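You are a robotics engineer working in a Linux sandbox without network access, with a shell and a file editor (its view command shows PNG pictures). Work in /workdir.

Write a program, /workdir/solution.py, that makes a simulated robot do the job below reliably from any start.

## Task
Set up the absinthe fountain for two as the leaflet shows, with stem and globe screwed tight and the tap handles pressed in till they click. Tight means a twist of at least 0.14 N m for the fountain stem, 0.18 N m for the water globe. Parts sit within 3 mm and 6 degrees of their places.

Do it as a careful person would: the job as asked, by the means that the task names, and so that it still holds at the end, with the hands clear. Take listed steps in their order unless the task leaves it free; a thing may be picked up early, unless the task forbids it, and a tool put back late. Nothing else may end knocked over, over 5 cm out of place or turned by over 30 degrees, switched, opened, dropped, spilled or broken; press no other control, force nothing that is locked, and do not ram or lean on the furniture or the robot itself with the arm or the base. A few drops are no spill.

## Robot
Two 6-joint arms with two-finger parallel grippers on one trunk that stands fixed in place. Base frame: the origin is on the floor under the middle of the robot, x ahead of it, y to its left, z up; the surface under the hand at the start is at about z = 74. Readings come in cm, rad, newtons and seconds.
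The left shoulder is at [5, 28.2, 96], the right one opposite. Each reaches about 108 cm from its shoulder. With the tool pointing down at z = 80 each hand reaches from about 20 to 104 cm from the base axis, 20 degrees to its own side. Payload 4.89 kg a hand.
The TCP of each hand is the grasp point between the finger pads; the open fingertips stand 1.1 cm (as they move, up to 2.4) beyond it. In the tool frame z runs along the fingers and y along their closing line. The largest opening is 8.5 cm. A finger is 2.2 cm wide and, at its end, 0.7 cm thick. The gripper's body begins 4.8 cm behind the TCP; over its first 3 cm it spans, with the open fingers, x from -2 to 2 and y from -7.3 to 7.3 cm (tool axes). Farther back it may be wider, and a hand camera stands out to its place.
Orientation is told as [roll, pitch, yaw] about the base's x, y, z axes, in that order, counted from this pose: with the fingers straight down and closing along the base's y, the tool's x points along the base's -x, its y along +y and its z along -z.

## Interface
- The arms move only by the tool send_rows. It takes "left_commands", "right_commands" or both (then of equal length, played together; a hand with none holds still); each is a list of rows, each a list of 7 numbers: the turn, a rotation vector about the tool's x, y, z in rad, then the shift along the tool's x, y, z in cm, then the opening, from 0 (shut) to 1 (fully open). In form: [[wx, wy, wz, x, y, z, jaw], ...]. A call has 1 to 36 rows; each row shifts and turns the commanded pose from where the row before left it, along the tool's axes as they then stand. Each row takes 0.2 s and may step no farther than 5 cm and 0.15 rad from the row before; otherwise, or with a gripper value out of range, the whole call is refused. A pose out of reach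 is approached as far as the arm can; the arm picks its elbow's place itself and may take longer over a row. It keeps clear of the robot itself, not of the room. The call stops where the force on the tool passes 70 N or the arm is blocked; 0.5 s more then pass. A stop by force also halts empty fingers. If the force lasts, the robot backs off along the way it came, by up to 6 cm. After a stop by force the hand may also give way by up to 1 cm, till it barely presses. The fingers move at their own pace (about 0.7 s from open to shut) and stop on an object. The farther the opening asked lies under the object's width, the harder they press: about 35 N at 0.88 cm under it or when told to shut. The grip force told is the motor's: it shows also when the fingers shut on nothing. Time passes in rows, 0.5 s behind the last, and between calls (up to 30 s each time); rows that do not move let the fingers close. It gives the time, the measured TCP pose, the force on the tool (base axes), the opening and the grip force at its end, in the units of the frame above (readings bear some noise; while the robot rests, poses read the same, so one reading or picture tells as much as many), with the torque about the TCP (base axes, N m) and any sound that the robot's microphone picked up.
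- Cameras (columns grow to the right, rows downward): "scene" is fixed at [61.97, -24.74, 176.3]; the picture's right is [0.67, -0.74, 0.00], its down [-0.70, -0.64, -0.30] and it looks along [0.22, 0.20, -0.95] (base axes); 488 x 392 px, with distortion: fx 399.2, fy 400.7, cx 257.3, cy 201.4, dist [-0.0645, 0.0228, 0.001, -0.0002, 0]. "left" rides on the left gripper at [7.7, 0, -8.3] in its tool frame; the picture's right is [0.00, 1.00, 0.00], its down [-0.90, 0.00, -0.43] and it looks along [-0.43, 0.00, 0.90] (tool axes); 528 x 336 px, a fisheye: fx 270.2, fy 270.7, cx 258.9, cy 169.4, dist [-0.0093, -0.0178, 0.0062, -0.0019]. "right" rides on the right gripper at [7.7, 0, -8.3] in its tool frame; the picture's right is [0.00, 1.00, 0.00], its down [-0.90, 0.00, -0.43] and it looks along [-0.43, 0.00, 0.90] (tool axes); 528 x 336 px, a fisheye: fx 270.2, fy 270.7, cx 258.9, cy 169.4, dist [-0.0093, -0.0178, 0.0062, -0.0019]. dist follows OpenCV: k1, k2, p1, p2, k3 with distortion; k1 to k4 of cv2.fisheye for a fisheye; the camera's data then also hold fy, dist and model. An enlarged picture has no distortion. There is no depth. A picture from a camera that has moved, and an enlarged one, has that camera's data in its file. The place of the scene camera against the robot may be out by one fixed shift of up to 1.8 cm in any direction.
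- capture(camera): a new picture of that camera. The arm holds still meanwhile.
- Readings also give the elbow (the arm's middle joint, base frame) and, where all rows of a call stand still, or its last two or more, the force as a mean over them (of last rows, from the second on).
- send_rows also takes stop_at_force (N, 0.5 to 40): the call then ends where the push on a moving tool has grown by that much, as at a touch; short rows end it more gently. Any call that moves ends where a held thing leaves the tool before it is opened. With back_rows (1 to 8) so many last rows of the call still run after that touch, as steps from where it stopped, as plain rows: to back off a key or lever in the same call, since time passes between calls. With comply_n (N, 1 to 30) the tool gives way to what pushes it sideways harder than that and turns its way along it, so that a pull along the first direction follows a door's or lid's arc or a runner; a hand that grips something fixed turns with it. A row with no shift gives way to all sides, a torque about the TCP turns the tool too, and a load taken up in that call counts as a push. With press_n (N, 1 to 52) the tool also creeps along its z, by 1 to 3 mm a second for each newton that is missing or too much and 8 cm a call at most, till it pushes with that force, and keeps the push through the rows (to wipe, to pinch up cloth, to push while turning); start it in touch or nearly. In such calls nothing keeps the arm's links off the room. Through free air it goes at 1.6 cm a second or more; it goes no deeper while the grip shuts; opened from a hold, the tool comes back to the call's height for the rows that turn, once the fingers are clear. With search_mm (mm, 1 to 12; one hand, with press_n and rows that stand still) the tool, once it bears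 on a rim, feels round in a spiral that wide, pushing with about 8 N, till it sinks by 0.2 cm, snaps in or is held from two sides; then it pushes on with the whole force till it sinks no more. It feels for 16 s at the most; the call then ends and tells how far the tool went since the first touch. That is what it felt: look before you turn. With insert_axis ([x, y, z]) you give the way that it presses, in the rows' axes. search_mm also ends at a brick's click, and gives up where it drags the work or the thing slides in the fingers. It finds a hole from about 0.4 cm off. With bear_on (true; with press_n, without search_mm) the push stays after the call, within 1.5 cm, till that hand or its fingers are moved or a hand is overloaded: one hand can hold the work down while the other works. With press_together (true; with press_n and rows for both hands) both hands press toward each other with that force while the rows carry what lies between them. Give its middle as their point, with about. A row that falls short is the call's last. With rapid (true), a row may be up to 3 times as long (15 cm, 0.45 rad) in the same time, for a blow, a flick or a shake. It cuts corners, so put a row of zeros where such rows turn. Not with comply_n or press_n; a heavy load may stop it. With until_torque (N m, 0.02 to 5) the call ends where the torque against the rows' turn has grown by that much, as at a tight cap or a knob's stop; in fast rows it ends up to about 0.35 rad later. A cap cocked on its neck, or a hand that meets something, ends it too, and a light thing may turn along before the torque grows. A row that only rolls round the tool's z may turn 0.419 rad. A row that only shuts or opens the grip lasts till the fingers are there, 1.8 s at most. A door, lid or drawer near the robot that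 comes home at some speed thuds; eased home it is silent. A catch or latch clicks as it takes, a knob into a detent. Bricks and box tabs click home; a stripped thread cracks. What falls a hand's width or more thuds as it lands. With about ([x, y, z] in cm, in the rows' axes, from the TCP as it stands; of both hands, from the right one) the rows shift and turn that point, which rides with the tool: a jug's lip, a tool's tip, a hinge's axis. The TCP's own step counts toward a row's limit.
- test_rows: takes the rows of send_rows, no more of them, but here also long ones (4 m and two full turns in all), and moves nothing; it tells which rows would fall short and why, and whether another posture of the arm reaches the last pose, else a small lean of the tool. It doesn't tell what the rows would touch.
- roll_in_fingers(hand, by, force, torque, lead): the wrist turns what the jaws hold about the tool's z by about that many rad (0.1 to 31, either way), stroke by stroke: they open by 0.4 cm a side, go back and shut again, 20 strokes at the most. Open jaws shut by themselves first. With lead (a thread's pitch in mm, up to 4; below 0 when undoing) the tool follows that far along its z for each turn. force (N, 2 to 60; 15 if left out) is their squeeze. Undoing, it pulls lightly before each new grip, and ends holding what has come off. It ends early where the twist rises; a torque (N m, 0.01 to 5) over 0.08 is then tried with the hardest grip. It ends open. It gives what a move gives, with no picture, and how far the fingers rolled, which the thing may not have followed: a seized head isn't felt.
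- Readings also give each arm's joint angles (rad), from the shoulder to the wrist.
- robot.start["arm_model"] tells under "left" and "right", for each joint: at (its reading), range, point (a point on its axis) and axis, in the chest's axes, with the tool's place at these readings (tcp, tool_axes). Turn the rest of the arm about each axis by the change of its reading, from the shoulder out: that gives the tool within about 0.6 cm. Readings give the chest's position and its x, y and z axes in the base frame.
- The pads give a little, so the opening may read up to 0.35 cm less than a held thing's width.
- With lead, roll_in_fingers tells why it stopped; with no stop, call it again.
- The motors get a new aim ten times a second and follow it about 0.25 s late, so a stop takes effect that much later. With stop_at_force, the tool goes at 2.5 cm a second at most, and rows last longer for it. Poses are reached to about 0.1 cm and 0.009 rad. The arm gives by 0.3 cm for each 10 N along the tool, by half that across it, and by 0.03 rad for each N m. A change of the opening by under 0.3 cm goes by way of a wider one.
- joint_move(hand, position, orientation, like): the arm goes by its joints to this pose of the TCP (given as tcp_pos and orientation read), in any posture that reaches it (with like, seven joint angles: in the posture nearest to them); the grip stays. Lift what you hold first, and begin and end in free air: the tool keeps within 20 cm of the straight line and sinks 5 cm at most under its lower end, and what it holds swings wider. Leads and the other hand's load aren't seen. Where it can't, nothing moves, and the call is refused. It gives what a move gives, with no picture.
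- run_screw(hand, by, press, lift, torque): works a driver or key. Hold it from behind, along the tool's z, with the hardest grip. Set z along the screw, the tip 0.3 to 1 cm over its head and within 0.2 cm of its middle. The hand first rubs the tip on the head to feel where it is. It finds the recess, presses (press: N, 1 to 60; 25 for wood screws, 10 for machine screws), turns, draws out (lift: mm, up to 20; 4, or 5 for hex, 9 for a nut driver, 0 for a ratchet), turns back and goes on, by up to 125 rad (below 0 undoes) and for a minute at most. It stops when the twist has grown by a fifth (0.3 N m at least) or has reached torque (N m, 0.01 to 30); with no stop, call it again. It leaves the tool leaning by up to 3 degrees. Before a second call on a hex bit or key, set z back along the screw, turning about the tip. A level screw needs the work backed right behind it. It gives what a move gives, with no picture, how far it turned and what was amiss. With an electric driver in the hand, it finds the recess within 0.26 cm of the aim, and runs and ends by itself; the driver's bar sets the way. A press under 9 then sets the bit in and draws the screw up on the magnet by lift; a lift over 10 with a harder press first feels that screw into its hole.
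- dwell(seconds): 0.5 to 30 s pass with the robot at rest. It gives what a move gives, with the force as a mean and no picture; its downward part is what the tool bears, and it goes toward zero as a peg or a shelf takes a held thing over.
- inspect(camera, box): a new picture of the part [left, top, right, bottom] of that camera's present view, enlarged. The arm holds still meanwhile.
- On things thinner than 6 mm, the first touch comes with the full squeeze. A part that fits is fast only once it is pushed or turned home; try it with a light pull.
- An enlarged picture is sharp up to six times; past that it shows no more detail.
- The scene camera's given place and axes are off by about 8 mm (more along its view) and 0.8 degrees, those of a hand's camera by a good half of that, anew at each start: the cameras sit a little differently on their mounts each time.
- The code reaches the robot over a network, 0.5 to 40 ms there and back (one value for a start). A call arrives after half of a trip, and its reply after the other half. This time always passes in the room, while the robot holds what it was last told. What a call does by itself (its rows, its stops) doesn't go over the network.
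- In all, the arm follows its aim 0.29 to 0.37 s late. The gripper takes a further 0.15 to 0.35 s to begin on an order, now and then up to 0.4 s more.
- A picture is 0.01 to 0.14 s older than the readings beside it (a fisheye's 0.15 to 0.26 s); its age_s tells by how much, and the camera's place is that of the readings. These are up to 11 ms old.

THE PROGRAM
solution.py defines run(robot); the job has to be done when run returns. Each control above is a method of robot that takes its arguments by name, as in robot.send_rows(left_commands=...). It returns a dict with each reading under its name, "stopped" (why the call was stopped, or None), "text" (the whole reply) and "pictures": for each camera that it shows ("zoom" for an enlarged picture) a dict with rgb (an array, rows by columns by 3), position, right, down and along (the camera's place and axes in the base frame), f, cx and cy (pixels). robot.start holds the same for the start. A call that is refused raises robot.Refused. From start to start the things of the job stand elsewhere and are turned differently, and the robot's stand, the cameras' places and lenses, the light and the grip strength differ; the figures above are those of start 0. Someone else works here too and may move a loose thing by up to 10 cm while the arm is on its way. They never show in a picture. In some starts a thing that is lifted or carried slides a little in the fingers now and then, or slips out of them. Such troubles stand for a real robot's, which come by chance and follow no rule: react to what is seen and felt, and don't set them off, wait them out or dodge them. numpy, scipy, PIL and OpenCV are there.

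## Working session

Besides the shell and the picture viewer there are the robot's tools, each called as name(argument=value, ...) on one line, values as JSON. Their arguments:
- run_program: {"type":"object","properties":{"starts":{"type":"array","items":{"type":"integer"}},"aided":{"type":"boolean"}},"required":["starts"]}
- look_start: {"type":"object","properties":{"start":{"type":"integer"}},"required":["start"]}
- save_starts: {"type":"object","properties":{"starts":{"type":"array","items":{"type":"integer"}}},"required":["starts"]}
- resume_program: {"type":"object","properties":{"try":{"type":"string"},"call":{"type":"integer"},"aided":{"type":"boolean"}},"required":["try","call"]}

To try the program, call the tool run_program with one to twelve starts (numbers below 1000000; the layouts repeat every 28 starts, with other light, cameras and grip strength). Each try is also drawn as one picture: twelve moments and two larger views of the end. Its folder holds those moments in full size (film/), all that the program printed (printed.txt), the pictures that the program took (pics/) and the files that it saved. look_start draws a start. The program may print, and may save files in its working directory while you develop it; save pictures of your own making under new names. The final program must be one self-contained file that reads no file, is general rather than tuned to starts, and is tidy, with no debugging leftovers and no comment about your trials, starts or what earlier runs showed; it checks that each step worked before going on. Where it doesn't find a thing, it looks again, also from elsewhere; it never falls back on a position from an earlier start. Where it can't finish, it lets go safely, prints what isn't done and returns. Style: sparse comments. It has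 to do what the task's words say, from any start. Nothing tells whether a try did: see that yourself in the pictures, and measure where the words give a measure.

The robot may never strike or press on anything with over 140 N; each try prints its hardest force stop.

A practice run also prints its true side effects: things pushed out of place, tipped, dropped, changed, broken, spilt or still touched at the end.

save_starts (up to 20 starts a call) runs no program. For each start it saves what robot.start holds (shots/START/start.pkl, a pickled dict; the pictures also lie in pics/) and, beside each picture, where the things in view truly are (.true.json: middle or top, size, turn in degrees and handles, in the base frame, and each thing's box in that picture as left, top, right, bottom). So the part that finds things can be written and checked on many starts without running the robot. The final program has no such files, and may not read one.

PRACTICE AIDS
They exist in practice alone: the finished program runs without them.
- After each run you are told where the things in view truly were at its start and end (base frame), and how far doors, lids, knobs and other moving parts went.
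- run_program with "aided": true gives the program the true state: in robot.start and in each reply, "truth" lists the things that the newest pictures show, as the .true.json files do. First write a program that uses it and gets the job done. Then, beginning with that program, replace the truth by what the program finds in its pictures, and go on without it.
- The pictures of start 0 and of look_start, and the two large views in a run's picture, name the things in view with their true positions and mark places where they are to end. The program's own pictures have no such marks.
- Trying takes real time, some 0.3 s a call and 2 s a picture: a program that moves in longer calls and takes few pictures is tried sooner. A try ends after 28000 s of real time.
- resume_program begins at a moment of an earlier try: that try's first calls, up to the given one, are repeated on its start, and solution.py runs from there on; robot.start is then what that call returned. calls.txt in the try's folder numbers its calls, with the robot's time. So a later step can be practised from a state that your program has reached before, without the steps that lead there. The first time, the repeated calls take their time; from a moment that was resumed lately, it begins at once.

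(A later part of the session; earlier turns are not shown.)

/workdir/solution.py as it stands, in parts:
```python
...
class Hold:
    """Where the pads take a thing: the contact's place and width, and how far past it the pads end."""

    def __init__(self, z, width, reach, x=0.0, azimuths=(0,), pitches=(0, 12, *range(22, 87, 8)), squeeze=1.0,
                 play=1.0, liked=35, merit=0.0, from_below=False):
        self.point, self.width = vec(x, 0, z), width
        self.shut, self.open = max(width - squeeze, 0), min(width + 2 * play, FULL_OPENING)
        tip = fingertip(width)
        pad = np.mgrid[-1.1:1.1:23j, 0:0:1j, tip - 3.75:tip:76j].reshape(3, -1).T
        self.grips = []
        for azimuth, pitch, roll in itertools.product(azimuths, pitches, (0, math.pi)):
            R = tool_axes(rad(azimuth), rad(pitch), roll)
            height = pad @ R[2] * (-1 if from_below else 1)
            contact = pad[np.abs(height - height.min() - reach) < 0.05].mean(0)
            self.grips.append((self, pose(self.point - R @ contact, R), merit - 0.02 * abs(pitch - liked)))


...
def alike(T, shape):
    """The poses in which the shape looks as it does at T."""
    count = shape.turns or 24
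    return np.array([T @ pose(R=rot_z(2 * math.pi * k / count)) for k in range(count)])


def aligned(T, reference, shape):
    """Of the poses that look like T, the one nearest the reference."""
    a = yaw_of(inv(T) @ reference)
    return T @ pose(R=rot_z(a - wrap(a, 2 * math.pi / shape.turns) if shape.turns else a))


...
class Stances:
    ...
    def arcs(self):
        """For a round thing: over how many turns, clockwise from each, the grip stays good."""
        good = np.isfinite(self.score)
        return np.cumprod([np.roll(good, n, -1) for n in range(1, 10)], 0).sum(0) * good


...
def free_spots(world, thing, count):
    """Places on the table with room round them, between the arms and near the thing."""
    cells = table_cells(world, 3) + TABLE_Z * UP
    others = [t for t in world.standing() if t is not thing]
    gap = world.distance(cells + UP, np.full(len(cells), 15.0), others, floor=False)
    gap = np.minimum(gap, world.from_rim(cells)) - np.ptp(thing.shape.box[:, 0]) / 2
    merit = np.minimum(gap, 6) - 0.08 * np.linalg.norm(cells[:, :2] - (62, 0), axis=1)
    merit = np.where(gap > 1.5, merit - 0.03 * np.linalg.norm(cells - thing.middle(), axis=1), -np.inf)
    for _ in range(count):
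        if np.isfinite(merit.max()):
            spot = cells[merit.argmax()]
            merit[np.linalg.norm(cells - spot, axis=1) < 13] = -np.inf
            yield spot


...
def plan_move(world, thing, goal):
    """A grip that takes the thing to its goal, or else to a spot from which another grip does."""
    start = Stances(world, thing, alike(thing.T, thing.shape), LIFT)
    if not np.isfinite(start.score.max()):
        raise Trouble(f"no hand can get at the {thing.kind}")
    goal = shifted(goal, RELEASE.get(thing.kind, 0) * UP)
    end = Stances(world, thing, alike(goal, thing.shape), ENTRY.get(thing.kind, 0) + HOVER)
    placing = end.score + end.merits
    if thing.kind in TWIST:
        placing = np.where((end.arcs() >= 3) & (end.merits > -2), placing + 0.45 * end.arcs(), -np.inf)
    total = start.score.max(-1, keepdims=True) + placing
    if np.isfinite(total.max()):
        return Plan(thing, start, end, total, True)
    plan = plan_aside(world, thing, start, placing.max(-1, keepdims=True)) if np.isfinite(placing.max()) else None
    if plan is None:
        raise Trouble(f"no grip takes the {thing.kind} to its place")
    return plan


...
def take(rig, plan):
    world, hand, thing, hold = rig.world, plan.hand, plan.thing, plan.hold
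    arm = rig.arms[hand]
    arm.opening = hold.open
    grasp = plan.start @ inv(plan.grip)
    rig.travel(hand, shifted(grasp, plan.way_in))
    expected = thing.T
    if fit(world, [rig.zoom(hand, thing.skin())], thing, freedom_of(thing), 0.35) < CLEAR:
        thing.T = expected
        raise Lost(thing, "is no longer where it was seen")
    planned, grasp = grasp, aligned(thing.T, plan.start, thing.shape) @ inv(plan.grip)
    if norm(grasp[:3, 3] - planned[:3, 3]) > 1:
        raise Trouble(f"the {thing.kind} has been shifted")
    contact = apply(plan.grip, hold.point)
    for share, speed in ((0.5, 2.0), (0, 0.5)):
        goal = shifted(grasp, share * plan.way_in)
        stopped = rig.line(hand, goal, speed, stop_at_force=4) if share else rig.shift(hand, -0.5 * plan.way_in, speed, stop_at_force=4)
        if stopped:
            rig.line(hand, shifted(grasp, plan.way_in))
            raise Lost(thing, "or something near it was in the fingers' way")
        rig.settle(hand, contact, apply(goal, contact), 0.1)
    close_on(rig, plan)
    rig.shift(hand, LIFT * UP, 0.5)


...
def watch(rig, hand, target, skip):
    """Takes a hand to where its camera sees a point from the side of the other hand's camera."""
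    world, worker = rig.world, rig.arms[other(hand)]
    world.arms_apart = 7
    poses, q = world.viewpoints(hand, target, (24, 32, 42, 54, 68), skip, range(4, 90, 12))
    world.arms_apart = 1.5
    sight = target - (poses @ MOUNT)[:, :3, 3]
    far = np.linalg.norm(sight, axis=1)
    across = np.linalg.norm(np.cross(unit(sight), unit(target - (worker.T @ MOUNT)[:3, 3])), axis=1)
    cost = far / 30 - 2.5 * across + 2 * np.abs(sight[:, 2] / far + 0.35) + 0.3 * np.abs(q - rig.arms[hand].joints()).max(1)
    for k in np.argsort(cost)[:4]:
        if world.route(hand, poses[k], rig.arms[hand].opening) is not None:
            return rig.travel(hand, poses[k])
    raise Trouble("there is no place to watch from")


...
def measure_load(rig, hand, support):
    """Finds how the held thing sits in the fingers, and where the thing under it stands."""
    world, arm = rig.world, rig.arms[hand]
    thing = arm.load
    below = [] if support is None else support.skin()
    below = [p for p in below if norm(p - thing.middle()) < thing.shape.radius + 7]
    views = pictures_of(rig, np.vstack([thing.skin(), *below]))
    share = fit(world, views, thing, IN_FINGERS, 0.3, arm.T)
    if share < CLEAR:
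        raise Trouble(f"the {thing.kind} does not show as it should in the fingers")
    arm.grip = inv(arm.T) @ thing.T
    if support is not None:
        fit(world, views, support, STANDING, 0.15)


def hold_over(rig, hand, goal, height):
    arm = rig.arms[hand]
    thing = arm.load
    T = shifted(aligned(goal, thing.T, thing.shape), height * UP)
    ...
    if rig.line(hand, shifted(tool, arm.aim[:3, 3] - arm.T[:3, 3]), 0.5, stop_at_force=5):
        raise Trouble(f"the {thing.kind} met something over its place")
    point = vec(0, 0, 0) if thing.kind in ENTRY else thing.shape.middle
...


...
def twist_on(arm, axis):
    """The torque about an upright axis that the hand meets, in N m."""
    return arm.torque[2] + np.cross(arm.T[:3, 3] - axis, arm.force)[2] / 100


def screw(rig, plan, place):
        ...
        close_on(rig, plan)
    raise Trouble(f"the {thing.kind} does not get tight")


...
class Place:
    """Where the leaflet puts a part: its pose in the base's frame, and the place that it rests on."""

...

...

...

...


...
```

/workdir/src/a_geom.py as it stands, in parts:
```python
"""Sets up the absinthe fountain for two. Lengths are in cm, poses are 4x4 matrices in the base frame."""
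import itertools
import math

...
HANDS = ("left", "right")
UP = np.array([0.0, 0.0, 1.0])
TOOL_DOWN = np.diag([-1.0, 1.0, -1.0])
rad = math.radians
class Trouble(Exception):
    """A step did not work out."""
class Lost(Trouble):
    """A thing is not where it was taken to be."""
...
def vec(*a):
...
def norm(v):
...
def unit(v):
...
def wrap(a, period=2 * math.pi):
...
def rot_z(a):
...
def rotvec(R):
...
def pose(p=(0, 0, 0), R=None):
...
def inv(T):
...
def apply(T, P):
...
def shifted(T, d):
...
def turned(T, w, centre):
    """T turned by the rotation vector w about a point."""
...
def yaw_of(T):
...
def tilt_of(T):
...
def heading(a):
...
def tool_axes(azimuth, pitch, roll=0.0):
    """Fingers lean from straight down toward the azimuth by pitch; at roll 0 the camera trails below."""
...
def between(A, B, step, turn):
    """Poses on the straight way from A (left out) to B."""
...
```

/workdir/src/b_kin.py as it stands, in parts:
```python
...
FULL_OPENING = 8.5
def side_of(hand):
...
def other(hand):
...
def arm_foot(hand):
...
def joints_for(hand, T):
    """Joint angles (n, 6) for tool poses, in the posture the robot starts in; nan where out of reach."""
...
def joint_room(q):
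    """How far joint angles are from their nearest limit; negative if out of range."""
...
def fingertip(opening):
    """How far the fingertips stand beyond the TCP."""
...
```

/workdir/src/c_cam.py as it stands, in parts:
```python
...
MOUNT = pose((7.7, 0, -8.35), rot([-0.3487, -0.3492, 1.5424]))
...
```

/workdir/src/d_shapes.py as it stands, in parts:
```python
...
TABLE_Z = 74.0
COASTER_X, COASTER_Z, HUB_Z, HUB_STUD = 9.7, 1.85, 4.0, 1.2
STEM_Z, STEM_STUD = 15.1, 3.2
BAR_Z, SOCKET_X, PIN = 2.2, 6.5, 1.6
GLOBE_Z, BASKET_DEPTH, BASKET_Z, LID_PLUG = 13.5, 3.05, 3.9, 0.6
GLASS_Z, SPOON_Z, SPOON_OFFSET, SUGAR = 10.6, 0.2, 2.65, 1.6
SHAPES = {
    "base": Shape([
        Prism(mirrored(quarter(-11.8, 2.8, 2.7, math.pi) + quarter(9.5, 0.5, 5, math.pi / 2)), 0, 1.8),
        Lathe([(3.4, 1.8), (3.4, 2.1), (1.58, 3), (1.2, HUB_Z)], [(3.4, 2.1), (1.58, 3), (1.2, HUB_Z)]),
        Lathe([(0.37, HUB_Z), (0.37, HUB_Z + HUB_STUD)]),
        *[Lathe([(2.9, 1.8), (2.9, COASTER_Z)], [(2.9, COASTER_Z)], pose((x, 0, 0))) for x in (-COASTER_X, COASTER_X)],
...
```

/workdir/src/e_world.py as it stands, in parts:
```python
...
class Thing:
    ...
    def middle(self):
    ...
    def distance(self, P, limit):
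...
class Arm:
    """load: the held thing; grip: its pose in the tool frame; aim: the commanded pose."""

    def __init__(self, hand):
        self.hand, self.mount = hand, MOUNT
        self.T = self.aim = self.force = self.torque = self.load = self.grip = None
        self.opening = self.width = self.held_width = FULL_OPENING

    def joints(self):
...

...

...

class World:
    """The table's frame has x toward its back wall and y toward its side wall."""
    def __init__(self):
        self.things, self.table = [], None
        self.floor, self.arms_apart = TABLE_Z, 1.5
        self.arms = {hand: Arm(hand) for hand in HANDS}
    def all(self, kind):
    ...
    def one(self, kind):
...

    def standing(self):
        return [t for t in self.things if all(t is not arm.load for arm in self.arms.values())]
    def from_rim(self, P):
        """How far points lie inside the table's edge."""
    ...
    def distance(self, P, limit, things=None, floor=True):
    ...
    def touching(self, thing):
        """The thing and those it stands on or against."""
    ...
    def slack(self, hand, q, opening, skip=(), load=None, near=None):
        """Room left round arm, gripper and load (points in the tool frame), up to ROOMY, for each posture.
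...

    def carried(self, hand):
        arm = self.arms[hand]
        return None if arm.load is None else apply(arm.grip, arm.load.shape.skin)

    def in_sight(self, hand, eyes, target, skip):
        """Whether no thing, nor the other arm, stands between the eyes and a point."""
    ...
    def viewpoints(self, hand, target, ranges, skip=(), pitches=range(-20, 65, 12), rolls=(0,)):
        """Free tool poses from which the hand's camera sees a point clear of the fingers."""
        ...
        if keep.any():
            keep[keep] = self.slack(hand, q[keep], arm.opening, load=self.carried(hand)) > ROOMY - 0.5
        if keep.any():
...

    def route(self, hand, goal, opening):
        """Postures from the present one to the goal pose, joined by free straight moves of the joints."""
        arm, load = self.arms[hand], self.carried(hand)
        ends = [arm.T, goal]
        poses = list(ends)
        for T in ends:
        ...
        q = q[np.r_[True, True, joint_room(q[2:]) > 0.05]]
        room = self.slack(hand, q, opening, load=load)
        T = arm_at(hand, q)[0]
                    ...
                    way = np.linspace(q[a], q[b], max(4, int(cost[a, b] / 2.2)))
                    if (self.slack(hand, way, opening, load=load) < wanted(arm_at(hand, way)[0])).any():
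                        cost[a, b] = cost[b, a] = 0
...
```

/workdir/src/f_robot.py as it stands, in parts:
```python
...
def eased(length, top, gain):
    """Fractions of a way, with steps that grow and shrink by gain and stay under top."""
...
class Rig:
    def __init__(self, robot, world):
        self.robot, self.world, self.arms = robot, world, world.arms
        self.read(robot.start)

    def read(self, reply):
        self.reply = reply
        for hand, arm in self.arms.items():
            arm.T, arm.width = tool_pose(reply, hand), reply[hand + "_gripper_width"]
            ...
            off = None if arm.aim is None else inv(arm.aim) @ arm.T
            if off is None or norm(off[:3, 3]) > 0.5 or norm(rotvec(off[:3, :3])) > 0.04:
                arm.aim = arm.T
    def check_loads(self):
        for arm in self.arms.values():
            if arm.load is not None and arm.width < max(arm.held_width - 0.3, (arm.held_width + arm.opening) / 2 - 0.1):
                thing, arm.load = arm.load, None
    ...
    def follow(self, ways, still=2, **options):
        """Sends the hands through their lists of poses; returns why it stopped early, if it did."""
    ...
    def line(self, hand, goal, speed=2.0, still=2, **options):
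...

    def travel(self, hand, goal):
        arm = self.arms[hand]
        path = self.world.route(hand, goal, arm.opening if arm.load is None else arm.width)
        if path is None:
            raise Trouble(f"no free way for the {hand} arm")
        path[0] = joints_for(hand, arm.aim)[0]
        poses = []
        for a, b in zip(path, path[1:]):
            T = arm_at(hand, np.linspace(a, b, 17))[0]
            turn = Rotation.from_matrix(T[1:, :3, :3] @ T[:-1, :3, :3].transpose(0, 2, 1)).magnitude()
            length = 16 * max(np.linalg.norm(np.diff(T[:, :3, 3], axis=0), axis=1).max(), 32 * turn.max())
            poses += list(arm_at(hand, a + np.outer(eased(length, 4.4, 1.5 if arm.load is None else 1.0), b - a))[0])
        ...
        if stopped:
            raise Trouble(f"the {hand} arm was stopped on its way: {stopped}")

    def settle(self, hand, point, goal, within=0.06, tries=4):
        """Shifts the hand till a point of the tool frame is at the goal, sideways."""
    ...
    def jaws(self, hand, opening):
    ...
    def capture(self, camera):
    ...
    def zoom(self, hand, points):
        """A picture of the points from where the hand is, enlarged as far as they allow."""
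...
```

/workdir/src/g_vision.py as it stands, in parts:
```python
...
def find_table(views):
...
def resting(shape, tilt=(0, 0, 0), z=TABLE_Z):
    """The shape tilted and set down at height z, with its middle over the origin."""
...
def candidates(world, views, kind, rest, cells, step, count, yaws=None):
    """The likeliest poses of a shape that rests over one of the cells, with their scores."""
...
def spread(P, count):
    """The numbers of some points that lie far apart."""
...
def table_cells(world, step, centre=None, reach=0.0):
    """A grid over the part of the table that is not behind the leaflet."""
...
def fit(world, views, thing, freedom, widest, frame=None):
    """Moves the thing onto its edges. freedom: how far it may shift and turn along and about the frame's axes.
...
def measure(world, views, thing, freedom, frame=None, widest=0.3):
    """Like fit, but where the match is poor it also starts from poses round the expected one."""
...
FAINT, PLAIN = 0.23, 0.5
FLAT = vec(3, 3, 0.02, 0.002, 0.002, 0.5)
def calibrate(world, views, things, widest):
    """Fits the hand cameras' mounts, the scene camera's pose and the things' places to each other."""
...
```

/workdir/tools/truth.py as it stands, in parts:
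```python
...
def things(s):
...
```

```bash
cd /workdir; python3 - <<'E'
def sub(path, a, b, n=1):
    s=open(path).read(); assert s.count(a)>=1, (path,a); open(path,'w').write(s.replace(a,b) if n==0 else s.replace(a,b,n))
e='src/e_world.py'
sub(e,'''    """load: the held thing; grip: its pose in the tool frame; aim: the commanded pose."""

    def __init__(self, hand):
        self.hand, self.mount = hand, MOUNT
        self.T = self.aim = self.force = self.torque = self.load = self.grip = None
        self.opening = self.width = self.held_width = FULL_OPENING
''','''    """aim: the commanded pose; load: the held thing; grip: its pose in the tool frame; plan: how it was taken."""

    def __init__(self, hand):
        self.hand, self.mount = hand, MOUNT
        self.T = self.aim = self.force = self.torque = self.load = self.grip = self.plan = None
        self.opening = self.width = FULL_OPENING

    def gape(self):
        return self.opening if self.load is None else self.width

    def carried(self):
        return None if self.load is None else apply(self.grip, self.load.shape.skin)
''')
sub(e,'''        self.things, self.table = [], None
''','''        self.things, self.missing, self.table = [], [], None
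''')
sub(e,'''    def carried(self, hand):
        arm = self.arms[hand]
        return None if arm.load is None else apply(arm.grip, arm.load.shape.skin)

''','')
sub(e,'''self.slack(hand, q[keep], arm.opening, load=self.carried(hand))''','''self.slack(hand, q[keep], arm.gape(), load=arm.carried())''')
sub(e,'''    def route(self, hand, goal, opening):
        """Postures from the present one to the goal pose, joined by free straight moves of the joints."""
        arm, load = self.arms[hand], self.carried(hand)
        ends = [arm.T, goal]
''','''    def route(self, hand, start, goal, opening, load=None, skip=()):
        """Postures from one tool pose to another, joined by free straight moves of the joints."""
        ends = [start, goal]
''')
sub(e,'room = self.slack(hand, q, opening, load=load)','room = self.slack(hand, q, opening, skip, load)')
sub(e,'(self.slack(hand, way, opening, load=load) <','(self.slack(hand, way, opening, skip, load) <')
sub(e,'''    def standing(self):''','''    def copy(self):
        world = copy.copy(self)
        world.things = [copy.copy(thing) for thing in self.things]
        return world

    def but(self, **changes):
        """The same things and arms, with other margins."""
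        world = copy.copy(self)
        vars(world).update(changes)
        return world

    def standing(self):''')
sub('src/a_geom.py','import itertools\n','import copy\nimport itertools\n')

f='src/f_robot.py'
sub(f,'''        self.robot, self.world, self.arms = robot, world, world.arms
''','''        self.robot, self.world, self.arms, self.clicks = robot, world, world.arms, 0
''')
sub(f,'''        self.reply = reply
''','''        self.clicks += any("heard" in line and "click" in line for line in reply["text"].splitlines())
''')
sub(f,'norm(off[:3, 3]) > 0.5 or norm(rotvec(off[:3, :3])) > 0.04','norm(off[:3, 3]) > 1.5 or norm(rotvec(off[:3, :3])) > 0.08')
sub(f,'''arm.width < max(arm.held_width - 0.3, (arm.held_width + arm.opening) / 2 - 0.1):''','''arm.width < arm.opening + 0.13:''')
sub(f,'''    def travel(self, hand, goal):
        arm = self.arms[hand]
        path = self.world.route(hand, goal, arm.opening if arm.load is None else arm.width)
        if path is None:
            raise Trouble(f"no free way for the {hand} arm")
        path[0]''','''    def travel(self, hand, goal):
        if not self.reach(hand, goal, self.world):
            raise Trouble(f"there is no free way for the {hand} arm")

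    def reach(self, hand, goal, world):
        """Takes the hand to a pose, if there is a free way in that world."""
        arm = self.arms[hand]
        path = world.route(hand, arm.T, goal, arm.gape(), arm.carried())
        if path is None:
            return False
        path[0]''')
sub(f,'''            raise Trouble(f"the {hand} arm was stopped on its way: {stopped}")
''','''            raise Trouble(f"the {hand} arm was stopped on its way: {stopped}")
        return True
''')
E
cat > src/h_survey.py <<'E'


# ---------------------------------------------------------------- looking round

RAISED = TABLE_Z + 1.2
STANDS = (0, TABLE_Z)
# The grid step for a search; the tilts (degrees) and heights at which a thing is laid out; those it may fall into.
RESTS = {
    "board": (1, [STANDS], []),
    "drying block": (0.7, [STANDS], []),
    "basket": (0.5, [STANDS], [(82, TABLE_Z)]),
    "lid": (0.5, [STANDS], [(127, TABLE_Z)]),
    "stem": (0.5, [(0, RAISED), STANDS], [(90, TABLE_Z)]),
    "glass": (0.5, [STANDS], [(88, TABLE_Z)]),
    "spoon": (0.6, [(0, RAISED)], [STANDS]),
    "spoon rest": (0.7, [STANDS], []),
    "bar": (0.5, [STANDS], []),
    "globe": (1, [STANDS, (0, RAISED), (54, TABLE_Z), (71, TABLE_Z)], []),
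    "sugar": (0.4, [STANDS], []),
    "handle": (0.4, [STANDS], [(106, TABLE_Z), (78, TABLE_Z)]),
}
PAIRS = ("glass", "spoon", "sugar", "handle")
FURNITURE = ("board", "drying block", "spoon rest")
LYING = vec(3, 3, 0.15, 0.1, 0.1, 0.5)


def home(hand):
    return pose((44, 26 * side_of(hand), 112), TOOL_DOWN)


def go_home(rig, hands=HANDS):
    away = [hand for hand in hands if norm(rig.arms[hand].T[:3, 3] - home(hand)[:3, 3]) > 1]
    away.sort(key=lambda hand: rig.arms[hand].T[0, 3])
    for hand in [hand for hand in away if not rig.reach(hand, home(hand), rig.world)]:
        rig.travel(hand, home(hand))


def vantage(rig, world, hand, target, ranges, dip, eyes=(), skip=()):
    """Takes a hand to where its camera looks down at a point by about dip, and from another side than the eyes."""
    poses, q = world.viewpoints(hand, target, ranges, skip, range(-8, 90, 12))
    sight = target - (poses @ MOUNT)[:, :3, 3]
    far = np.linalg.norm(sight, axis=1)
    cost = far / 30 + 2 * np.abs(sight[:, 2] / far + math.sin(dip)) + 0.3 * np.abs(q - rig.arms[hand].joints()).max(1)
    if len(eyes) and len(poses):
        cost -= 2.5 * np.linalg.norm(np.cross(unit(sight)[:, None], unit(target - eyes)), axis=-1).min(1)
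    return any(rig.reach(hand, poses[k], world.but(arms_apart=1.5)) for k in np.argsort(cost)[:12:3])


def eye_of(arm):
    return (arm.T @ MOUNT)[None, :3, 3]


def freedom_of(thing):
    return FLAT if tilt_of(thing.T) < 0.2 else LYING


def find(world, views, kind, step, rests, count, centre=None, reach=0.0, yaws=None):
    """Likely things of a kind with how well they match, the best first."""
    shape, cells = SHAPES[kind], table_cells(world, step, centre, reach)
    rough = [c for tilt, z in rests
             for c in candidates(world, views, kind, resting(shape, (rad(tilt), 0, 0), z), cells, step, count, yaws)]
    found = []
    for score, T in sorted(rough, key=lambda c: -c[0])[:count + len(rests) - 1]:
        thing = Thing(kind, T)
        found.append((0.65 * fit(world, views, thing, freedom_of(thing), 0.6 * step) + 0.35 * score, thing))
    return sorted(found, key=lambda f: -f[0])


def sweep(rig, x, y):
    """Both hands go to mirrored places high over the table and take a picture."""
    rig.follow({hand: between(arm.aim, pose((x, y * side_of(hand), 111), TOOL_DOWN), 3.5, 0.1)
                for hand, arm in rig.arms.items()}, still=3)
    return [rig.capture(hand) for hand in HANDS]


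def lay_out(rig, views):
    """Finds the table, the leaflet and the base."""
    world = rig.world
    world.things, world.table = [], find_table(views + [rig.capture("scene")])
    if world.table is None:
        return False
    yaws = yaw_of(world.table) + np.radians(np.arange(-125, -54, 5))
    for kind, step, turns in (("leaflet", 2, yaws), ("base", 1.2, None)):
        world.things += [thing for score, thing in find(world, views, kind, step, [STANDS], 2, yaws=turns)[:1]
                         if score > FAINT]
    return len(world.things) == 2


def calibrate_on_base(rig, views):
    """Both cameras look at the base from several sides. Returns their wide pictures."""
    world, base = rig.world.but(floor=TABLE_Z + 20), rig.world.one("base")
    calibrate(world, views, [base], 0.8)
    wide, close = [], []
    for hand in HANDS:
        poses, q = world.viewpoints(hand, base.middle(), (30, 35, 40), [base], rolls=(-50, 0, 50))
        order = np.argsort(np.abs(q - rig.arms[hand].joints()).max(1))
        order = order[np.abs(q[order, 5]) < 2]
        poses, q = poses[order], q[order]
        if not len(poses):
            raise Trouble(f"the {hand} hand cannot get near the base")
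        for n, k in enumerate(sorted(spread(poses[:, :3, :3].reshape(-1, 9), 4), key=lambda k: q[k, 5])):
            if rig.reach(hand, poses[k], world):
                close.append(rig.zoom(hand, base.skin()))
                if n in (0, 3):
                    wide.append(rig.capture(hand))
        if not rig.reach(hand, home(hand), world):
            raise Trouble(f"there is no free way for the {hand} arm")
    for view in views:
        view.layers.clear()
    calibrate(world, views + wide + close, [base], 0.6)
    return wide


def survey(rig):
    world = rig.world
    rig.follow({hand: between(arm.aim, pose((*arm.T[:2, 3], 111), TOOL_DOWN), 3, 0.1)
                for hand, arm in rig.arms.items()}, still=0)
    views = sweep(rig, 64, 15) + sweep(rig, 84, 24) + sweep(rig, 44, 22)
    if not lay_out(rig, views):
        views += sweep(rig, 54, 30) + sweep(rig, 74, 14) + sweep(rig, 44, 26)
        if not lay_out(rig, views):
            raise Trouble("the table with the base and the leaflet was not found")
    views += calibrate_on_base(rig, views)
    for kind, (step, rests, _) in RESTS.items():
        wanted = 2 if kind in PAIRS else 1
        for score, thing in find(world, views, kind, step, rests, wanted + 2):
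            alone = all(twin.distance(thing.skin(), 0.3).min() > 0.25 for twin in world.all(kind))
            if len(world.all(kind)) < wanted and alone and score > FAINT:
                world.things.append(thing)
        if kind not in FURNITURE:
            world.missing += [(kind, None)] * (wanted - len(world.all(kind)))


def search(rig, kind, last):
    """Looks for a thing round where it was last seen, then all over the table."""
    step, rests, fallen = RESTS[kind]
    world = rig.world.but(floor=TABLE_Z + SHAPES[kind].box[1, 2] + 1.5)
    areas = list(apply(world.table, [(x, y, 0) for x in (-17, 17) for y in (0, 32, -32)]))
    if last is not None:
        areas = [vec(*last[:2], TABLE_Z), *sorted(areas, key=lambda area: norm(area - last))]
    for centre in areas:
        views, hands = [], sorted(HANDS, key=lambda hand: norm(arm_foot(hand) - centre))
        for hand in hands:
            for _ in range(2):
                if vantage(rig, world, hand, centre, (34, 42, 54), 1.2, np.array([view.T[:3, 3] for view in views])):
                    views.append(rig.capture(hand))
            rig.reach(hand, home(hand), world)
        for _, thing in find(world, views, kind, step, rests + fallen, 2, centre, 24)[:3] if views else ():
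            if confirm(rig, world, hands, thing):
                rig.world.things.append(thing)
                return
    raise Trouble(f"the {kind} was not found")


def confirm(rig, world, hands, thing):
    for hand in hands:
        if vantage(rig, world, hand, thing.middle(), (24, 32, 42), 0.8):
            share = measure(world, [rig.zoom(hand, thing.skin())], thing, freedom_of(thing))
            rig.reach(hand, home(hand), world)
            return share > 1.25 * FAINT
    return False


def carry_along(world, before):
    """The parts on the base have moved as it has."""
    base = world.one("base")
    for thing in world.standing():
        if thing.placed:
            thing.T = base.T @ inv(before) @ thing.T


def check_base(rig):
    """Follows the base where the work, or somebody else, has shifted it."""
    world, base = rig.world, rig.world.one("base")
    views, before, skin = [rig.zoom(hand, base.skin()) for hand in HANDS], base.T, base.skin()
    share = measure(world, views, base, FLAT, widest=0.5)
    if share < 1.5 * FAINT:
        others = world.but(things=[t for t in world.things if t is not base and not t.placed])
        wide = [rig.capture(hand) for hand in HANDS]
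        for _, found in find(others, wide, "base", 1.2, [STANDS], 2, base.middle(), 14):
            if (better := fit(world.but(things=[t for t in world.things if t is not base]), views, found, FLAT, 0.5)) > share:
                share, base.T = better, found.T
    if np.abs(base.skin() - skin).max() < 0.2:
        base.T = before
    carry_along(world, before)
E
cat > src/i_plan.py <<'E'


# ---------------------------------------------------------------- choosing grips

class Hold:
    """Where the pads take a thing: the contact's place and width, and how far past it the pads end."""

    def __init__(self, z, width, reach, x=0.0, azimuths=(0,), pitches=(0, 12, *range(22, 87, 8)), squeeze=1.0,
                 play=1.0, liked=35, merit=0.0, from_below=False):
        self.point, self.width = vec(x, 0, z), width
        self.shut, self.open = max(width - squeeze, 0), min(width + 2 * play, FULL_OPENING)
        tip = fingertip(width)
        pad = np.mgrid[-1.1:1.1:23j, 0:0:1j, tip - 3.75:tip:76j].reshape(3, -1).T
        self.grips = []
        for azimuth, pitch, roll in itertools.product(azimuths, pitches, (0, math.pi)):
            R = tool_axes(rad(azimuth), rad(pitch), roll)
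            height = pad @ R[2] * (-1 if from_below else 1)
            contact = pad[np.abs(height - height.min() - reach) < 0.05].mean(0)
            self.grips.append((self, pose(self.point - R @ contact, R), merit - 0.02 * abs(pitch - liked)))


HOLDS = {
    "stem": [Hold(13.2, 2.3, 1.6, play=1.3)],
    "bar": [Hold(1.25, 3.6, 1.0, azimuths=range(-36, 37, 18), play=0.8)],
    "handle": [Hold(3.1, 0.6, 0.85, play=0.9, liked=25, merit=0.5), Hold(3.1, 2.54, 0.85, azimuths=(90,), play=0.7)],
    "globe": [Hold(12.6, 5.8, 1.0, pitches=range(14, 105, 8), play=1.35),
              Hold(0.85, 3.2, 0.9, pitches=range(94, 150, 9), from_below=True, liked=110, merit=-3)],
    "basket": [Hold(3.5, 5.8, 0.75, squeeze=0.6, liked=20)],
    "lid": [Hold(3.15, 1.8, 0.95, squeeze=0.7, play=0.8, liked=25)],
    "glass": [Hold(10.2, 5.7, 1.3, squeeze=0.6, play=1.4, liked=50)],
    "spoon": [Hold(0.1, 0.95, 0.8, x=2.4, azimuths=(0, 180), play=0.7, merit=0.3),
              Hold(0.1, 3.4, 0.8, x=-6.3, play=0.6)],
    "sugar": [Hold(0.95, 1.6, 0.7, squeeze=0.4, play=0.7)],
}
# Heights over a part's place: where it starts to enter, and where it is let go.
ENTRY = {"stem": HUB_STUD, "bar": STEM_STUD, "handle": PIN, "globe": STEM_STUD - BAR_Z, "basket": BASKET_DEPTH,
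         "lid": LID_PLUG}
RELEASE = {"basket": 0.45, "spoon": 0.08, "sugar": 0.08}
LIFT, HOVER = 2.5, 1.5
TWIST = {"stem": 0.14, "globe": 0.18}
TURN = math.pi / 12


def alike(T, shape):
    """The poses in which the shape looks as it does at T."""
    count = shape.turns or 24
    return np.array([T @ pose(R=rot_z(2 * math.pi * k / count)) for k in range(count)])


def aligned(T, reference, shape):
    """Of the poses that look like T, the one nearest the reference."""
    a = yaw_of(inv(T) @ reference)
    return T @ pose(R=rot_z(a - wrap(a, 2 * math.pi / shape.turns) if shape.turns else a))


def room_along(world, hand, poses, ways, opening, near, skip=()):
    """The slack at five points of straight ways that start at the poses; negative where the arm cannot follow."""
    T = np.repeat(poses[:, None], 5, 1)
    T[..., :3, 3] += np.reshape(ways, (-1, 1, 3)) * vec(0, 0.15, 0.35, 0.6, 1)[:, None]
    q = joints_for(hand, T).reshape(len(poses), 5, 6)
    free = (joint_room(q).min(1) > 0.08) & (np.abs(np.diff(q, axis=1)).max((1, 2)) < 0.5)
    room = np.full((len(poses), 5), -99.0)
    for k in np.array_split(np.flatnonzero(free), 1 + free.sum() // 60) if free.any() else ():
        room[k] = world.slack(hand, q[k].reshape(-1, 6), opening, skip, near=near).reshape(-1, 5)
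    return room


def ways_out(world, hand, tools, opening, near):
    """For tool poses at a thing: the best way to draw the open fingers off it, and the slack on that way."""
    back, each = -tools[:, :3, 2], np.arange(len(tools))
    ways = 7 * unit([back, back + UP, back * [1, 1, 0] + 0.25 * UP])
    rooms = np.array([room_along(world, hand, tools, way, opening, near) for way in ways])
    best = (rooms[..., 1:].min(-1) + vec(0.1, 0, 0)[:, None]).argmax(0)
    return ways[best, each], rooms[best, each].min(-1)


class Stances:
    """For each hand, grip and like pose of a thing: how good the arm's stance is, and its way out."""

    def __init__(self, world, thing, T, rise, turned_too=True):
        self.grips = [grip for hold in HOLDS[thing.kind] for grip in hold.grips]
        self.merits = np.array([[merit] for _, _, merit in self.grips])
        self.poses, self.rise = alike(T, thing.shape) if turned_too else T[None], rise
        self.tools = np.array([self.poses @ G for _, G, _ in self.grips])
        self.score = np.full((2, *self.tools.shape[:2]), -np.inf)
        self.way_out = np.zeros((*self.score.shape, 3))
        actual, thing.T = thing.T, T
        near = world.touching(thing)
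        for (h, hand), hold in itertools.product(enumerate(HANDS), HOLDS[thing.kind]):
            q = joints_for(hand, self.tools).reshape(*self.tools.shape[:2], 6)
            g, k = np.nonzero((joint_room(q) > 0.12) & np.array([[grip[0] is hold] for grip in self.grips]))
            held = room_along(world, hand, self.tools[g, k], rise * UP, hold.width, near, [thing]).min(1)
            g, k, held = g[held > 0.4], k[held > 0.4], held[held > 0.4]
            self.way_out[h, g, k], room = ways_out(world, hand, self.tools[g, k], hold.open, near)
            room = np.minimum(held, room)
            ease = np.minimum(room, 2) + 2 * np.minimum(joint_room(q[g, k]), 0.55)
            self.score[h, g, k] = np.where(room > 0.4, ease, -np.inf)
        thing.T = actual

    def any(self):
        return np.isfinite(self.score).any()

    def arcs(self):
        """For a round thing: over how many turns, clockwise from each, the grip stays good."""
        good = np.isfinite(self.score)
        return np.cumprod([np.roll(good, n, -1) for n in range(1, 10)], 0).sum(0) * good

    def worth(self, twisting):
        worth = self.score + self.merits
        return np.where((self.arcs() >= 3) & (self.merits > -2), worth + 0.45 * self.arcs(), -np.inf) if twisting else worth

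    def rule_out(self, h, g, k):
        """Drops a stance and those close to it."""
        self.score[h, np.einsum("gkij,ij->gk", self.tools[..., :3, :3], self.tools[g, k, :3, :3]) > 2.8] = -np.inf


class Plan:
    """One grip (the thing's pose in the tool frame) from the thing's pose at the start to a goal."""

    def __init__(self, thing, start, end, h, g, j, k):
        self.thing, self.hand, self.hold, self.grip = thing, HANDS[h], start.grips[g][0], inv(start.grips[g][1])
        self.start, self.goal, self.arc = start.poses[j], end.poses[k], end.arcs()[h, g, k] * TURN
        self.way_in, self.final = start.way_out[h, g, j], False


def best_plan(world, thing, start, end, whim, twisting=False):
    """The best grip that suits both ends and has free ways. whim: how much chance may add to a grip's worth."""
    luck = whim * np.random.default_rng(round(100 * whim)).normal(size=(*start.score.shape[:2], 1))
    for _ in range(8):
        total = end.worth(twisting) + luck + (0 if end is start else start.score.max(-1, keepdims=True))
        if not np.isfinite(total.max()):
            break
        h, g, k = np.unravel_index(total.argmax(), total.shape)
        j = k if end is start else start.score[h, g].argmax()
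        plan = Plan(thing, start, end, h, g, j, k)
        hand, grasp = plan.hand, start.tools[g, j]
        if world.route(hand, world.arms[hand].T, shifted(grasp, plan.way_in), plan.hold.open) is None:
            start.rule_out(h, g, j)
        elif end is not start and world.route(hand, shifted(grasp, LIFT * UP), shifted(end.tools[g, k], end.rise * UP),
                                              plan.hold.width, apply(plan.grip, thing.shape.skin), [thing]) is None:
            end.rule_out(h, g, k)
        else:
            return plan
    return None


def free_spots(world, thing, count):
    """Places on the table with room round them, between the arms and near the thing."""
    cells = table_cells(world, 3) + TABLE_Z * UP
    others = [t for t in world.standing() if t is not thing]
    gap = world.distance(cells + UP, np.full(len(cells), 15.0), others, floor=False)
    gap = np.minimum(gap, world.from_rim(cells)) - np.ptp(thing.shape.box[:, 0]) / 2
    merit = np.minimum(gap, 6) - 0.08 * np.linalg.norm(cells[:, :2] - (62, 0), axis=1)
    merit = np.where(gap > 1.5, merit - 0.03 * np.linalg.norm(cells - thing.middle(), axis=1), -np.inf)
    for _ in range(count):
        if np.isfinite(merit.max()):
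            spot = cells[merit.argmax()]
            merit[np.linalg.norm(cells - spot, axis=1) < 13] = -np.inf
            yield spot


def plan_aside(world, thing, start, onward, whim, later):
    """A grip that stands the thing on a free spot, from which one of the onward grips can take it later."""
    for spot in free_spots(world, thing, 4) if start.any() else ():
        for first in range(0, 24 // len(start.poses), 2):
            T = pose(spot, rot_z(first * TURN))
            if np.isfinite(Stances(later, thing, T, LIFT).score + onward).any():
                plan = best_plan(world, thing, start, Stances(world, thing, T, LIFT), whim)
                if plan is not None:
                    return plan
    return None


def plan_nearer(world, thing, start, whim):
    """A grip that lays a lying thing down as it is, but on a free spot and with its top toward a hand."""
    for spot, lean, hand in itertools.product(free_spots(world, thing, 4), (math.pi, 2.2, -2.2, 1.4, -1.4), HANDS):
        way = spot - arm_foot(hand)
        turn = math.atan2(way[1], way[0]) + lean - math.atan2(thing.T[1, 2], thing.T[0, 2])
        T = shifted(turned(thing.T, turn * UP, thing.middle()), (spot - thing.middle()) * [1, 1, 0])
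        if np.isfinite(start.score[HANDS.index(hand)]).any():
            plan = best_plan(world, thing, start, Stances(world, thing, T, LIFT), whim)
            if plan is not None:
                return plan
    return None


def plan_move(world, thing, goal, whim=0.0):
    """A grip that takes the thing to its goal, or else to a spot from which another grip does."""
    twisting = thing.kind in TWIST
    start = Stances(world, thing, thing.T, LIFT)
    end = Stances(world, thing, shifted(goal, RELEASE.get(thing.kind, 0) * UP), ENTRY.get(thing.kind, 0) + HOVER)
    plan = best_plan(world, thing, start, end, whim, twisting)
    if plan is not None:
        plan.final = True
    elif start.any() and np.isfinite(end.worth(twisting)).any():
        plan = plan_aside(world, thing, start, end.worth(twisting).max(-1, keepdims=True), whim, world)
        if plan is None and tilt_of(thing.T) > 0.3:
            plan = plan_nearer(world, thing, start, whim)
    return plan


def plan_again(world, thing, whim):
    """A grip on a part that sits on its place."""
    stances = Stances(world, thing, thing.T, 0.0)
    return best_plan(world, thing, stances, stances, whim, thing.kind in TWIST)
E
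cat > src/j_hands.py <<'E'


# ---------------------------------------------------------------- taking, placing and fastening

IN_FINGERS = vec(0.4, 0.06, 0.4, 0.025, 0.12, 0.025)
IN_PLACE = vec(0.3, 0.3, 0.06, 0.004, 0.004, 0.02)
GIVE = 0.015
LEAD = 0.125 / (2 * math.pi)
# How far over its place a part may stop and yet have entered.
ENTERED = {"stem": 0.88, "bar": 0.35, "handle": 1.1, "globe": 0.8, "basket": 1.2, "lid": 0.3}
PECKS = [0 * UP] + [r * heading(a + 2 * r) for r in (0.1, 0.2) for a in np.arange(5) * 0.8 * math.pi]


def take(rig, plan):
    world, hand, thing = rig.world, plan.hand, plan.thing
    arm = rig.arms[hand]
    arm.opening, arm.plan = plan.hold.open, plan
    planned = plan.start @ inv(plan.grip)
    rig.travel(hand, shifted(planned, plan.way_in))
    if measure(world, [rig.zoom(hand, thing.skin())], thing, freedom_of(thing)) < FAINT:
        raise Lost(thing, "is no longer where it was seen")
    plan.start = aligned(thing.T, plan.start, thing.shape)
    grasp = plan.start @ inv(plan.grip)
    if norm(grasp[:3, 3] - planned[:3, 3]) > 1:
        raise Trouble(f"the {thing.kind} has been shifted")
    if rig.line(hand, shifted(grasp, 0.05 * plan.way_in), 0.5, stop_at_force=4):
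        rig.line(hand, shifted(grasp, plan.way_in))
        raise Trouble(f"the fingers met something on their way to the {thing.kind}")
    rig.settle(hand, apply(plan.grip, plan.hold.point), apply(plan.start, plan.hold.point), 0.09)
    close_on(rig, plan)


def close_on(rig, plan):
    arm, thing, hold = rig.arms[plan.hand], plan.thing, plan.hold
    rig.jaws(plan.hand, hold.shut)
    if not max(hold.shut + 0.14, hold.width - 0.45) < arm.width < hold.width + 0.35:
        let_go(rig, plan)
        raise Trouble(f"the {thing.kind} was not between the fingers as planned")
    grip = inv(arm.T) @ aligned(thing.T, arm.T @ plan.grip, thing.shape)
    arm.load, arm.grip = thing, shifted(grip, vec(0, -apply(grip, hold.point)[1], 0))


def let_go(rig, plan):
    world, hand = rig.world, plan.hand
    arm = rig.arms[hand]
    arm.load = None
    rig.jaws(hand, plan.hold.open)
    way = ways_out(world, hand, arm.T[None], arm.opening, world.touching(plan.thing))[0][0]
    if rig.shift(hand, way, 0.5, stop_at_force=2.5):
        rig.jaws(hand, min(arm.opening + 1, FULL_OPENING))
        rig.shift(hand, way + 2 * UP, 0.5, stop_at_force=5)


def lift(rig, plan):
    if rig.shift(plan.hand, LIFT * UP, 0.4, stop_at_force=12):
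        raise Trouble(f"the {plan.thing.kind} does not come away")


def watch(rig, hand, target, skip):
    """Takes a hand to where its camera sees a point from the side of the other hand's camera."""
    vantage(rig, rig.world.but(arms_apart=7), hand, target, (24, 32, 42, 54, 68), 0.35,
            eye_of(rig.arms[other(hand)]), skip)


def close_ups(rig, thing, support):
    near = [] if support is None else support.skin()
    near = [p for p in near if norm(p - thing.middle()) < thing.shape.radius + 7]
    return [rig.zoom(hand, np.vstack([thing.skin(), *near])) for hand in HANDS]


def measure_support(world, views, support):
    before = support.T
    share = measure(world, views, support, IN_PLACE, widest=0.2)
    if support.kind == "base":
        carry_along(world, before)
    if share < FAINT:
        raise Lost(support, "is no longer at its place")


def measure_load(rig, hand, support):
    """Finds how the held thing sits in the fingers, and where the thing under it stands."""
    arm = rig.arms[hand]
    views = close_ups(rig, arm.load, support)
    if measure(rig.world, views, arm.load, IN_FINGERS, arm.T) < FAINT:
        raise Trouble(f"the {arm.load.kind} does not show as it should in the fingers")
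    arm.grip = inv(arm.T) @ arm.load.T
    if support is not None:
        measure_support(rig.world, views, support)


def hold_over(rig, hand, goal, height):
    arm = rig.arms[hand]
    thing = arm.load
    T = shifted(aligned(goal, thing.T, thing.shape), height * UP)
    if rig.line(hand, shifted(T @ inv(arm.grip), arm.aim[:3, 3] - arm.T[:3, 3]), 0.5, stop_at_force=5):
        raise Trouble(f"the {thing.kind} met something over its place")
    point = 0 * UP if thing.kind in ENTRY else thing.shape.middle
    rig.settle(hand, apply(arm.grip, point), apply(T, point), 0.05)


def height_over(thing, goal):
    return thing.middle()[2] - apply(goal, thing.shape.middle)[2]


def lower(rig, hand, depth, force):
    count, aim = max(1, math.ceil(depth / 0.09)), rig.arms[hand].aim
    return rig.follow({hand: [shifted(aim, -UP * depth * k / count) for k in range(1, count + 1)]}, stop_at_force=force)


def give(arm, push=None):
    """The shift that relieves the hand of sideways force and, if asked, leaves it pushing down with that force."""
    excess, z = arm.force * [1, 1, 0] if push is None else arm.force - push * UP, arm.T[:3, 2]
    return 0.8 * GIVE * (excess + (excess @ z) * z)


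def bed(rig, hand, goal):
    """Lowers the held part till it bears on something or hangs where it is let go; returns its height over goal."""
    arm = rig.arms[hand]
    thing, left = arm.load, np.inf
    floor = RELEASE.get(thing.kind, -0.3)
    for _ in range(6):
        stopped = lower(rig, hand, height_over(thing, goal) - floor, 3)
        before, left = left, height_over(thing, goal)
        if not stopped or before - left < 0.08 or left < max(floor, 0) + 0.12:
            break
        rig.follow({hand: [shifted(arm.aim, give(arm) + 0.05 * UP)]})
    return left


def put(rig, plan, place):
    hand, thing, support = plan.hand, plan.thing, place.on.thing
    entry = ENTRY.get(thing.kind, 0)
    goal = aligned(place.goal(), plan.goal, thing.shape)
    rig.travel(hand, shifted(goal @ inv(plan.grip), (entry + HOVER + RELEASE.get(thing.kind, 0)) * UP))
    watch(rig, other(hand), goal[:3, 3] + (entry + 1) * UP, [support])
    measure_load(rig, hand, support)
    hold_over(rig, hand, place.goal(), entry + 0.6)
    for n, peck in enumerate(PECKS if entry else PECKS[:1]):
        if n in (0, 1, 6):
            measure_load(rig, hand, support)
        hold_over(rig, hand, shifted(place.goal(), peck), entry + 0.35)
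        left = bed(rig, hand, place.goal())
        if left < ENTERED.get(thing.kind, 0.35):
            return
        rig.shift(hand, (entry + 0.45 - min(left, entry + 0.2)) * UP, 0.3)
    raise Trouble(f"the {thing.kind} does not go down onto its place")


def set_down(rig, plan, goal):
    hand, thing = plan.hand, plan.thing
    arm = rig.arms[hand]
    if norm(arm.T[:2, 3] - (goal @ inv(plan.grip))[:2, 3]) > 1 or height_over(thing, goal) > 1:
        go_home(rig, [other(hand)])
        rig.travel(hand, shifted(goal @ inv(plan.grip), LIFT * UP))
        watch(rig, other(hand), thing.middle(), [])
        if measure(rig.world, close_ups(rig, thing, None), thing, IN_FINGERS, arm.T) > FAINT:
            arm.grip = inv(arm.T) @ thing.T
        hold_over(rig, hand, goal, 1.4)
    lower(rig, hand, height_over(thing, goal) + 0.4, 2.5)
    let_go(rig, plan)


def twist_on(rig, hand, axis):
    """The torque about an upright axis that the hand meets, in N m."""
    arm, readings = rig.arms[hand], []
    for _ in range(3):
        rig.follow({hand: []})
        readings.append(arm.torque[2] + np.cross(arm.T[:3, 3] - axis, arm.force)[2] / 100)
    return np.mean(readings)


def tighten(rig, plan, axis):
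    """Turns on by small steps, bearing down so that the base stays; returns whether the part is tight."""
    arm, wanted, twists = rig.arms[plan.hand], TWIST[plan.thing.kind], []
    for _ in range(9):
        rig.follow({plan.hand: [turned(shifted(arm.aim, give(arm, 6)), -0.035 * UP, axis)]})
        twists.append(twist_on(rig, plan.hand, axis))
        if twists[-1] > 1.6 * wanted or max(twists[-2:]) < 0.4 * wanted:
            break
    tight = twists[-1] > 1.6 * wanted or np.mean(twists[-4:]) > 1.25 * wanted
    rig.follow({plan.hand: [turned(shifted(arm.aim, give(arm, 0)), 0.1 * twists[-1] * UP, axis)]})
    return tight


def screw(rig, plan, goal):
    """Turns the part clockwise, stroke by stroke, following its thread down."""
    hand, thing = plan.hand, plan.thing
    arm = rig.arms[hand]
    axis, first, sink = apply(thing.T, plan.hold.point), arm.aim, max(height_over(thing, goal), 0)
    angles = plan.arc * eased(plan.arc, 0.1, 0.04)
    for _ in range(math.ceil(50 / plan.arc)):
        way = [shifted(turned(first, -a * UP, axis), -min(LEAD * a, sink) * UP) for a in angles]
        stopped = rig.follow({hand: way}, until_torque=0.11)
        turn = yaw_of(first @ inv(arm.aim))
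        if stopped and turn < plan.arc - 0.25 and tighten(rig, plan, axis):
            return
        first, sink = shifted(first, -min(LEAD * turn, sink) * UP), max(sink - LEAD * turn, 0)
        turn, arm.load = yaw_of(first @ inv(arm.aim)), None
        rig.jaws(hand, plan.hold.open)
        rig.follow({hand: [turned(first, (s - 1) * turn * UP, axis) for s in eased(turn, 0.14, 0.05)]})
        close_on(rig, plan)
    raise Trouble(f"the {thing.kind} does not get tight")


def press(rig, plan, goal, clicks):
    """Pushes the handle down, harder by degrees, till it clicks."""
    arm = rig.arms[plan.hand]
    for _ in range(24):
        if rig.clicks > clicks or arm.force[2] > 42 or height_over(plan.thing, goal) + 2 * GIVE * arm.force[2] < -0.6:
            break
        rig.follow({plan.hand: [shifted(arm.aim, give(arm, arm.force[2] + 6))]}, still=3)
    for _ in range(3):
        if arm.force[2] > 3:
            rig.follow({plan.hand: [shifted(arm.aim, give(arm, 0))]})
    if rig.clicks == clicks:
        raise Trouble("the handle did not click")
E
cat > src/k_job.py <<'E'


# ---------------------------------------------------------------- the job

class Place:
    """Where the leaflet puts a part: its pose in the base's frame, and the place that it rests on."""

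    def __init__(self, kind, on, x, y, z, yaw=0.0):
        self.kind, self.on, self.local = kind, on, pose((x, y, z), rot_z(yaw))
        self.thing, self.fast, self.done = None, False, False

    def drawn(self):
        return self.thing.T if self.on is None else self.on.drawn() @ inv(self.on.local) @ self.local

    def goal(self):
        drawn, support = self.drawn(), self.on.thing
        carried = aligned(support.T, self.on.drawn(), support.shape) @ inv(self.on.local) @ self.local
        if self.kind == "handle":
            return carried
        return shifted(drawn, (carried[:3, 3] - drawn[:3, 3]) * (1 if self.kind in ENTRY else vec(0.5, 0.5, 1)))

    def miss(self):
        """How far the part is from its place: the shift of its middle, and the turn."""
        shape, goal = self.thing.shape, self.goal()
        T = aligned(self.thing.T, goal, shape)
        return apply(T, shape.middle) - apply(goal, shape.middle), rotvec(T[:3, :3] @ goal[:3, :3].T)

    def entered(self):
        shift = self.miss()[0]
        return self.kind in ("stem", "bar", "handle", "globe") and norm(shift[:2]) < 0.6 and shift[2] < ENTERED[self.kind]

    def met(self):
        shift, turn = self.miss()
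        near = norm(shift * (vec(0.4, 0.4, 0.8) if self.kind in ENTRY else vec(1, 1, 0.6))) < 0.2
        return near and norm(turn) < rad(4) and (self.kind != "bar" or abs(turn[2]) < rad(1.7))


def leaflet_places(base):
    root = Place("base", None, 0, 0, 0)
    root.thing = base
    stem = Place("stem", root, 0, 0, HUB_Z)
    bar = Place("bar", stem, 0, 0, HUB_Z + STEM_Z)
    top = HUB_Z + STEM_Z + BAR_Z
    ends = sorted((1, -1), key=lambda end: -apply(base.T, (end, 0, 0))[0])
    handles = [Place("handle", bar, end * SOCKET_X, 0, top - PIN) for end in ends]
    globe = Place("globe", stem, 0, 0, top)
    basket = Place("basket", globe, 0, 0, top + GLOBE_Z - BASKET_DEPTH)
    lid = Place("lid", basket, 0, 0, basket.local[2, 3] + BASKET_Z - LID_PLUG)
    rim = COASTER_Z + GLASS_Z
    glasses = [Place("glass", root, end * COASTER_X, 0, COASTER_Z) for end in ends]
    spoons = [Place("spoon", on, on.local[0, 3], -SPOON_OFFSET, rim, -math.pi / 2) for on in glasses]
    sugars = [Place("sugar", on, on.local[0, 3], 0, rim + SPOON_Z) for on in spoons]
    return [stem, bar, *handles, globe, basket, lid, *glasses, *spoons, *sugars]


def loose_parts(world, place):
    parts = [t for t in world.all(place.kind) if not t.placed]
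    return sorted(parts, key=lambda t: norm(t.middle() - place.drawn()[:3, 3]))


def first_plan(world, place, goal, whim=0.0):
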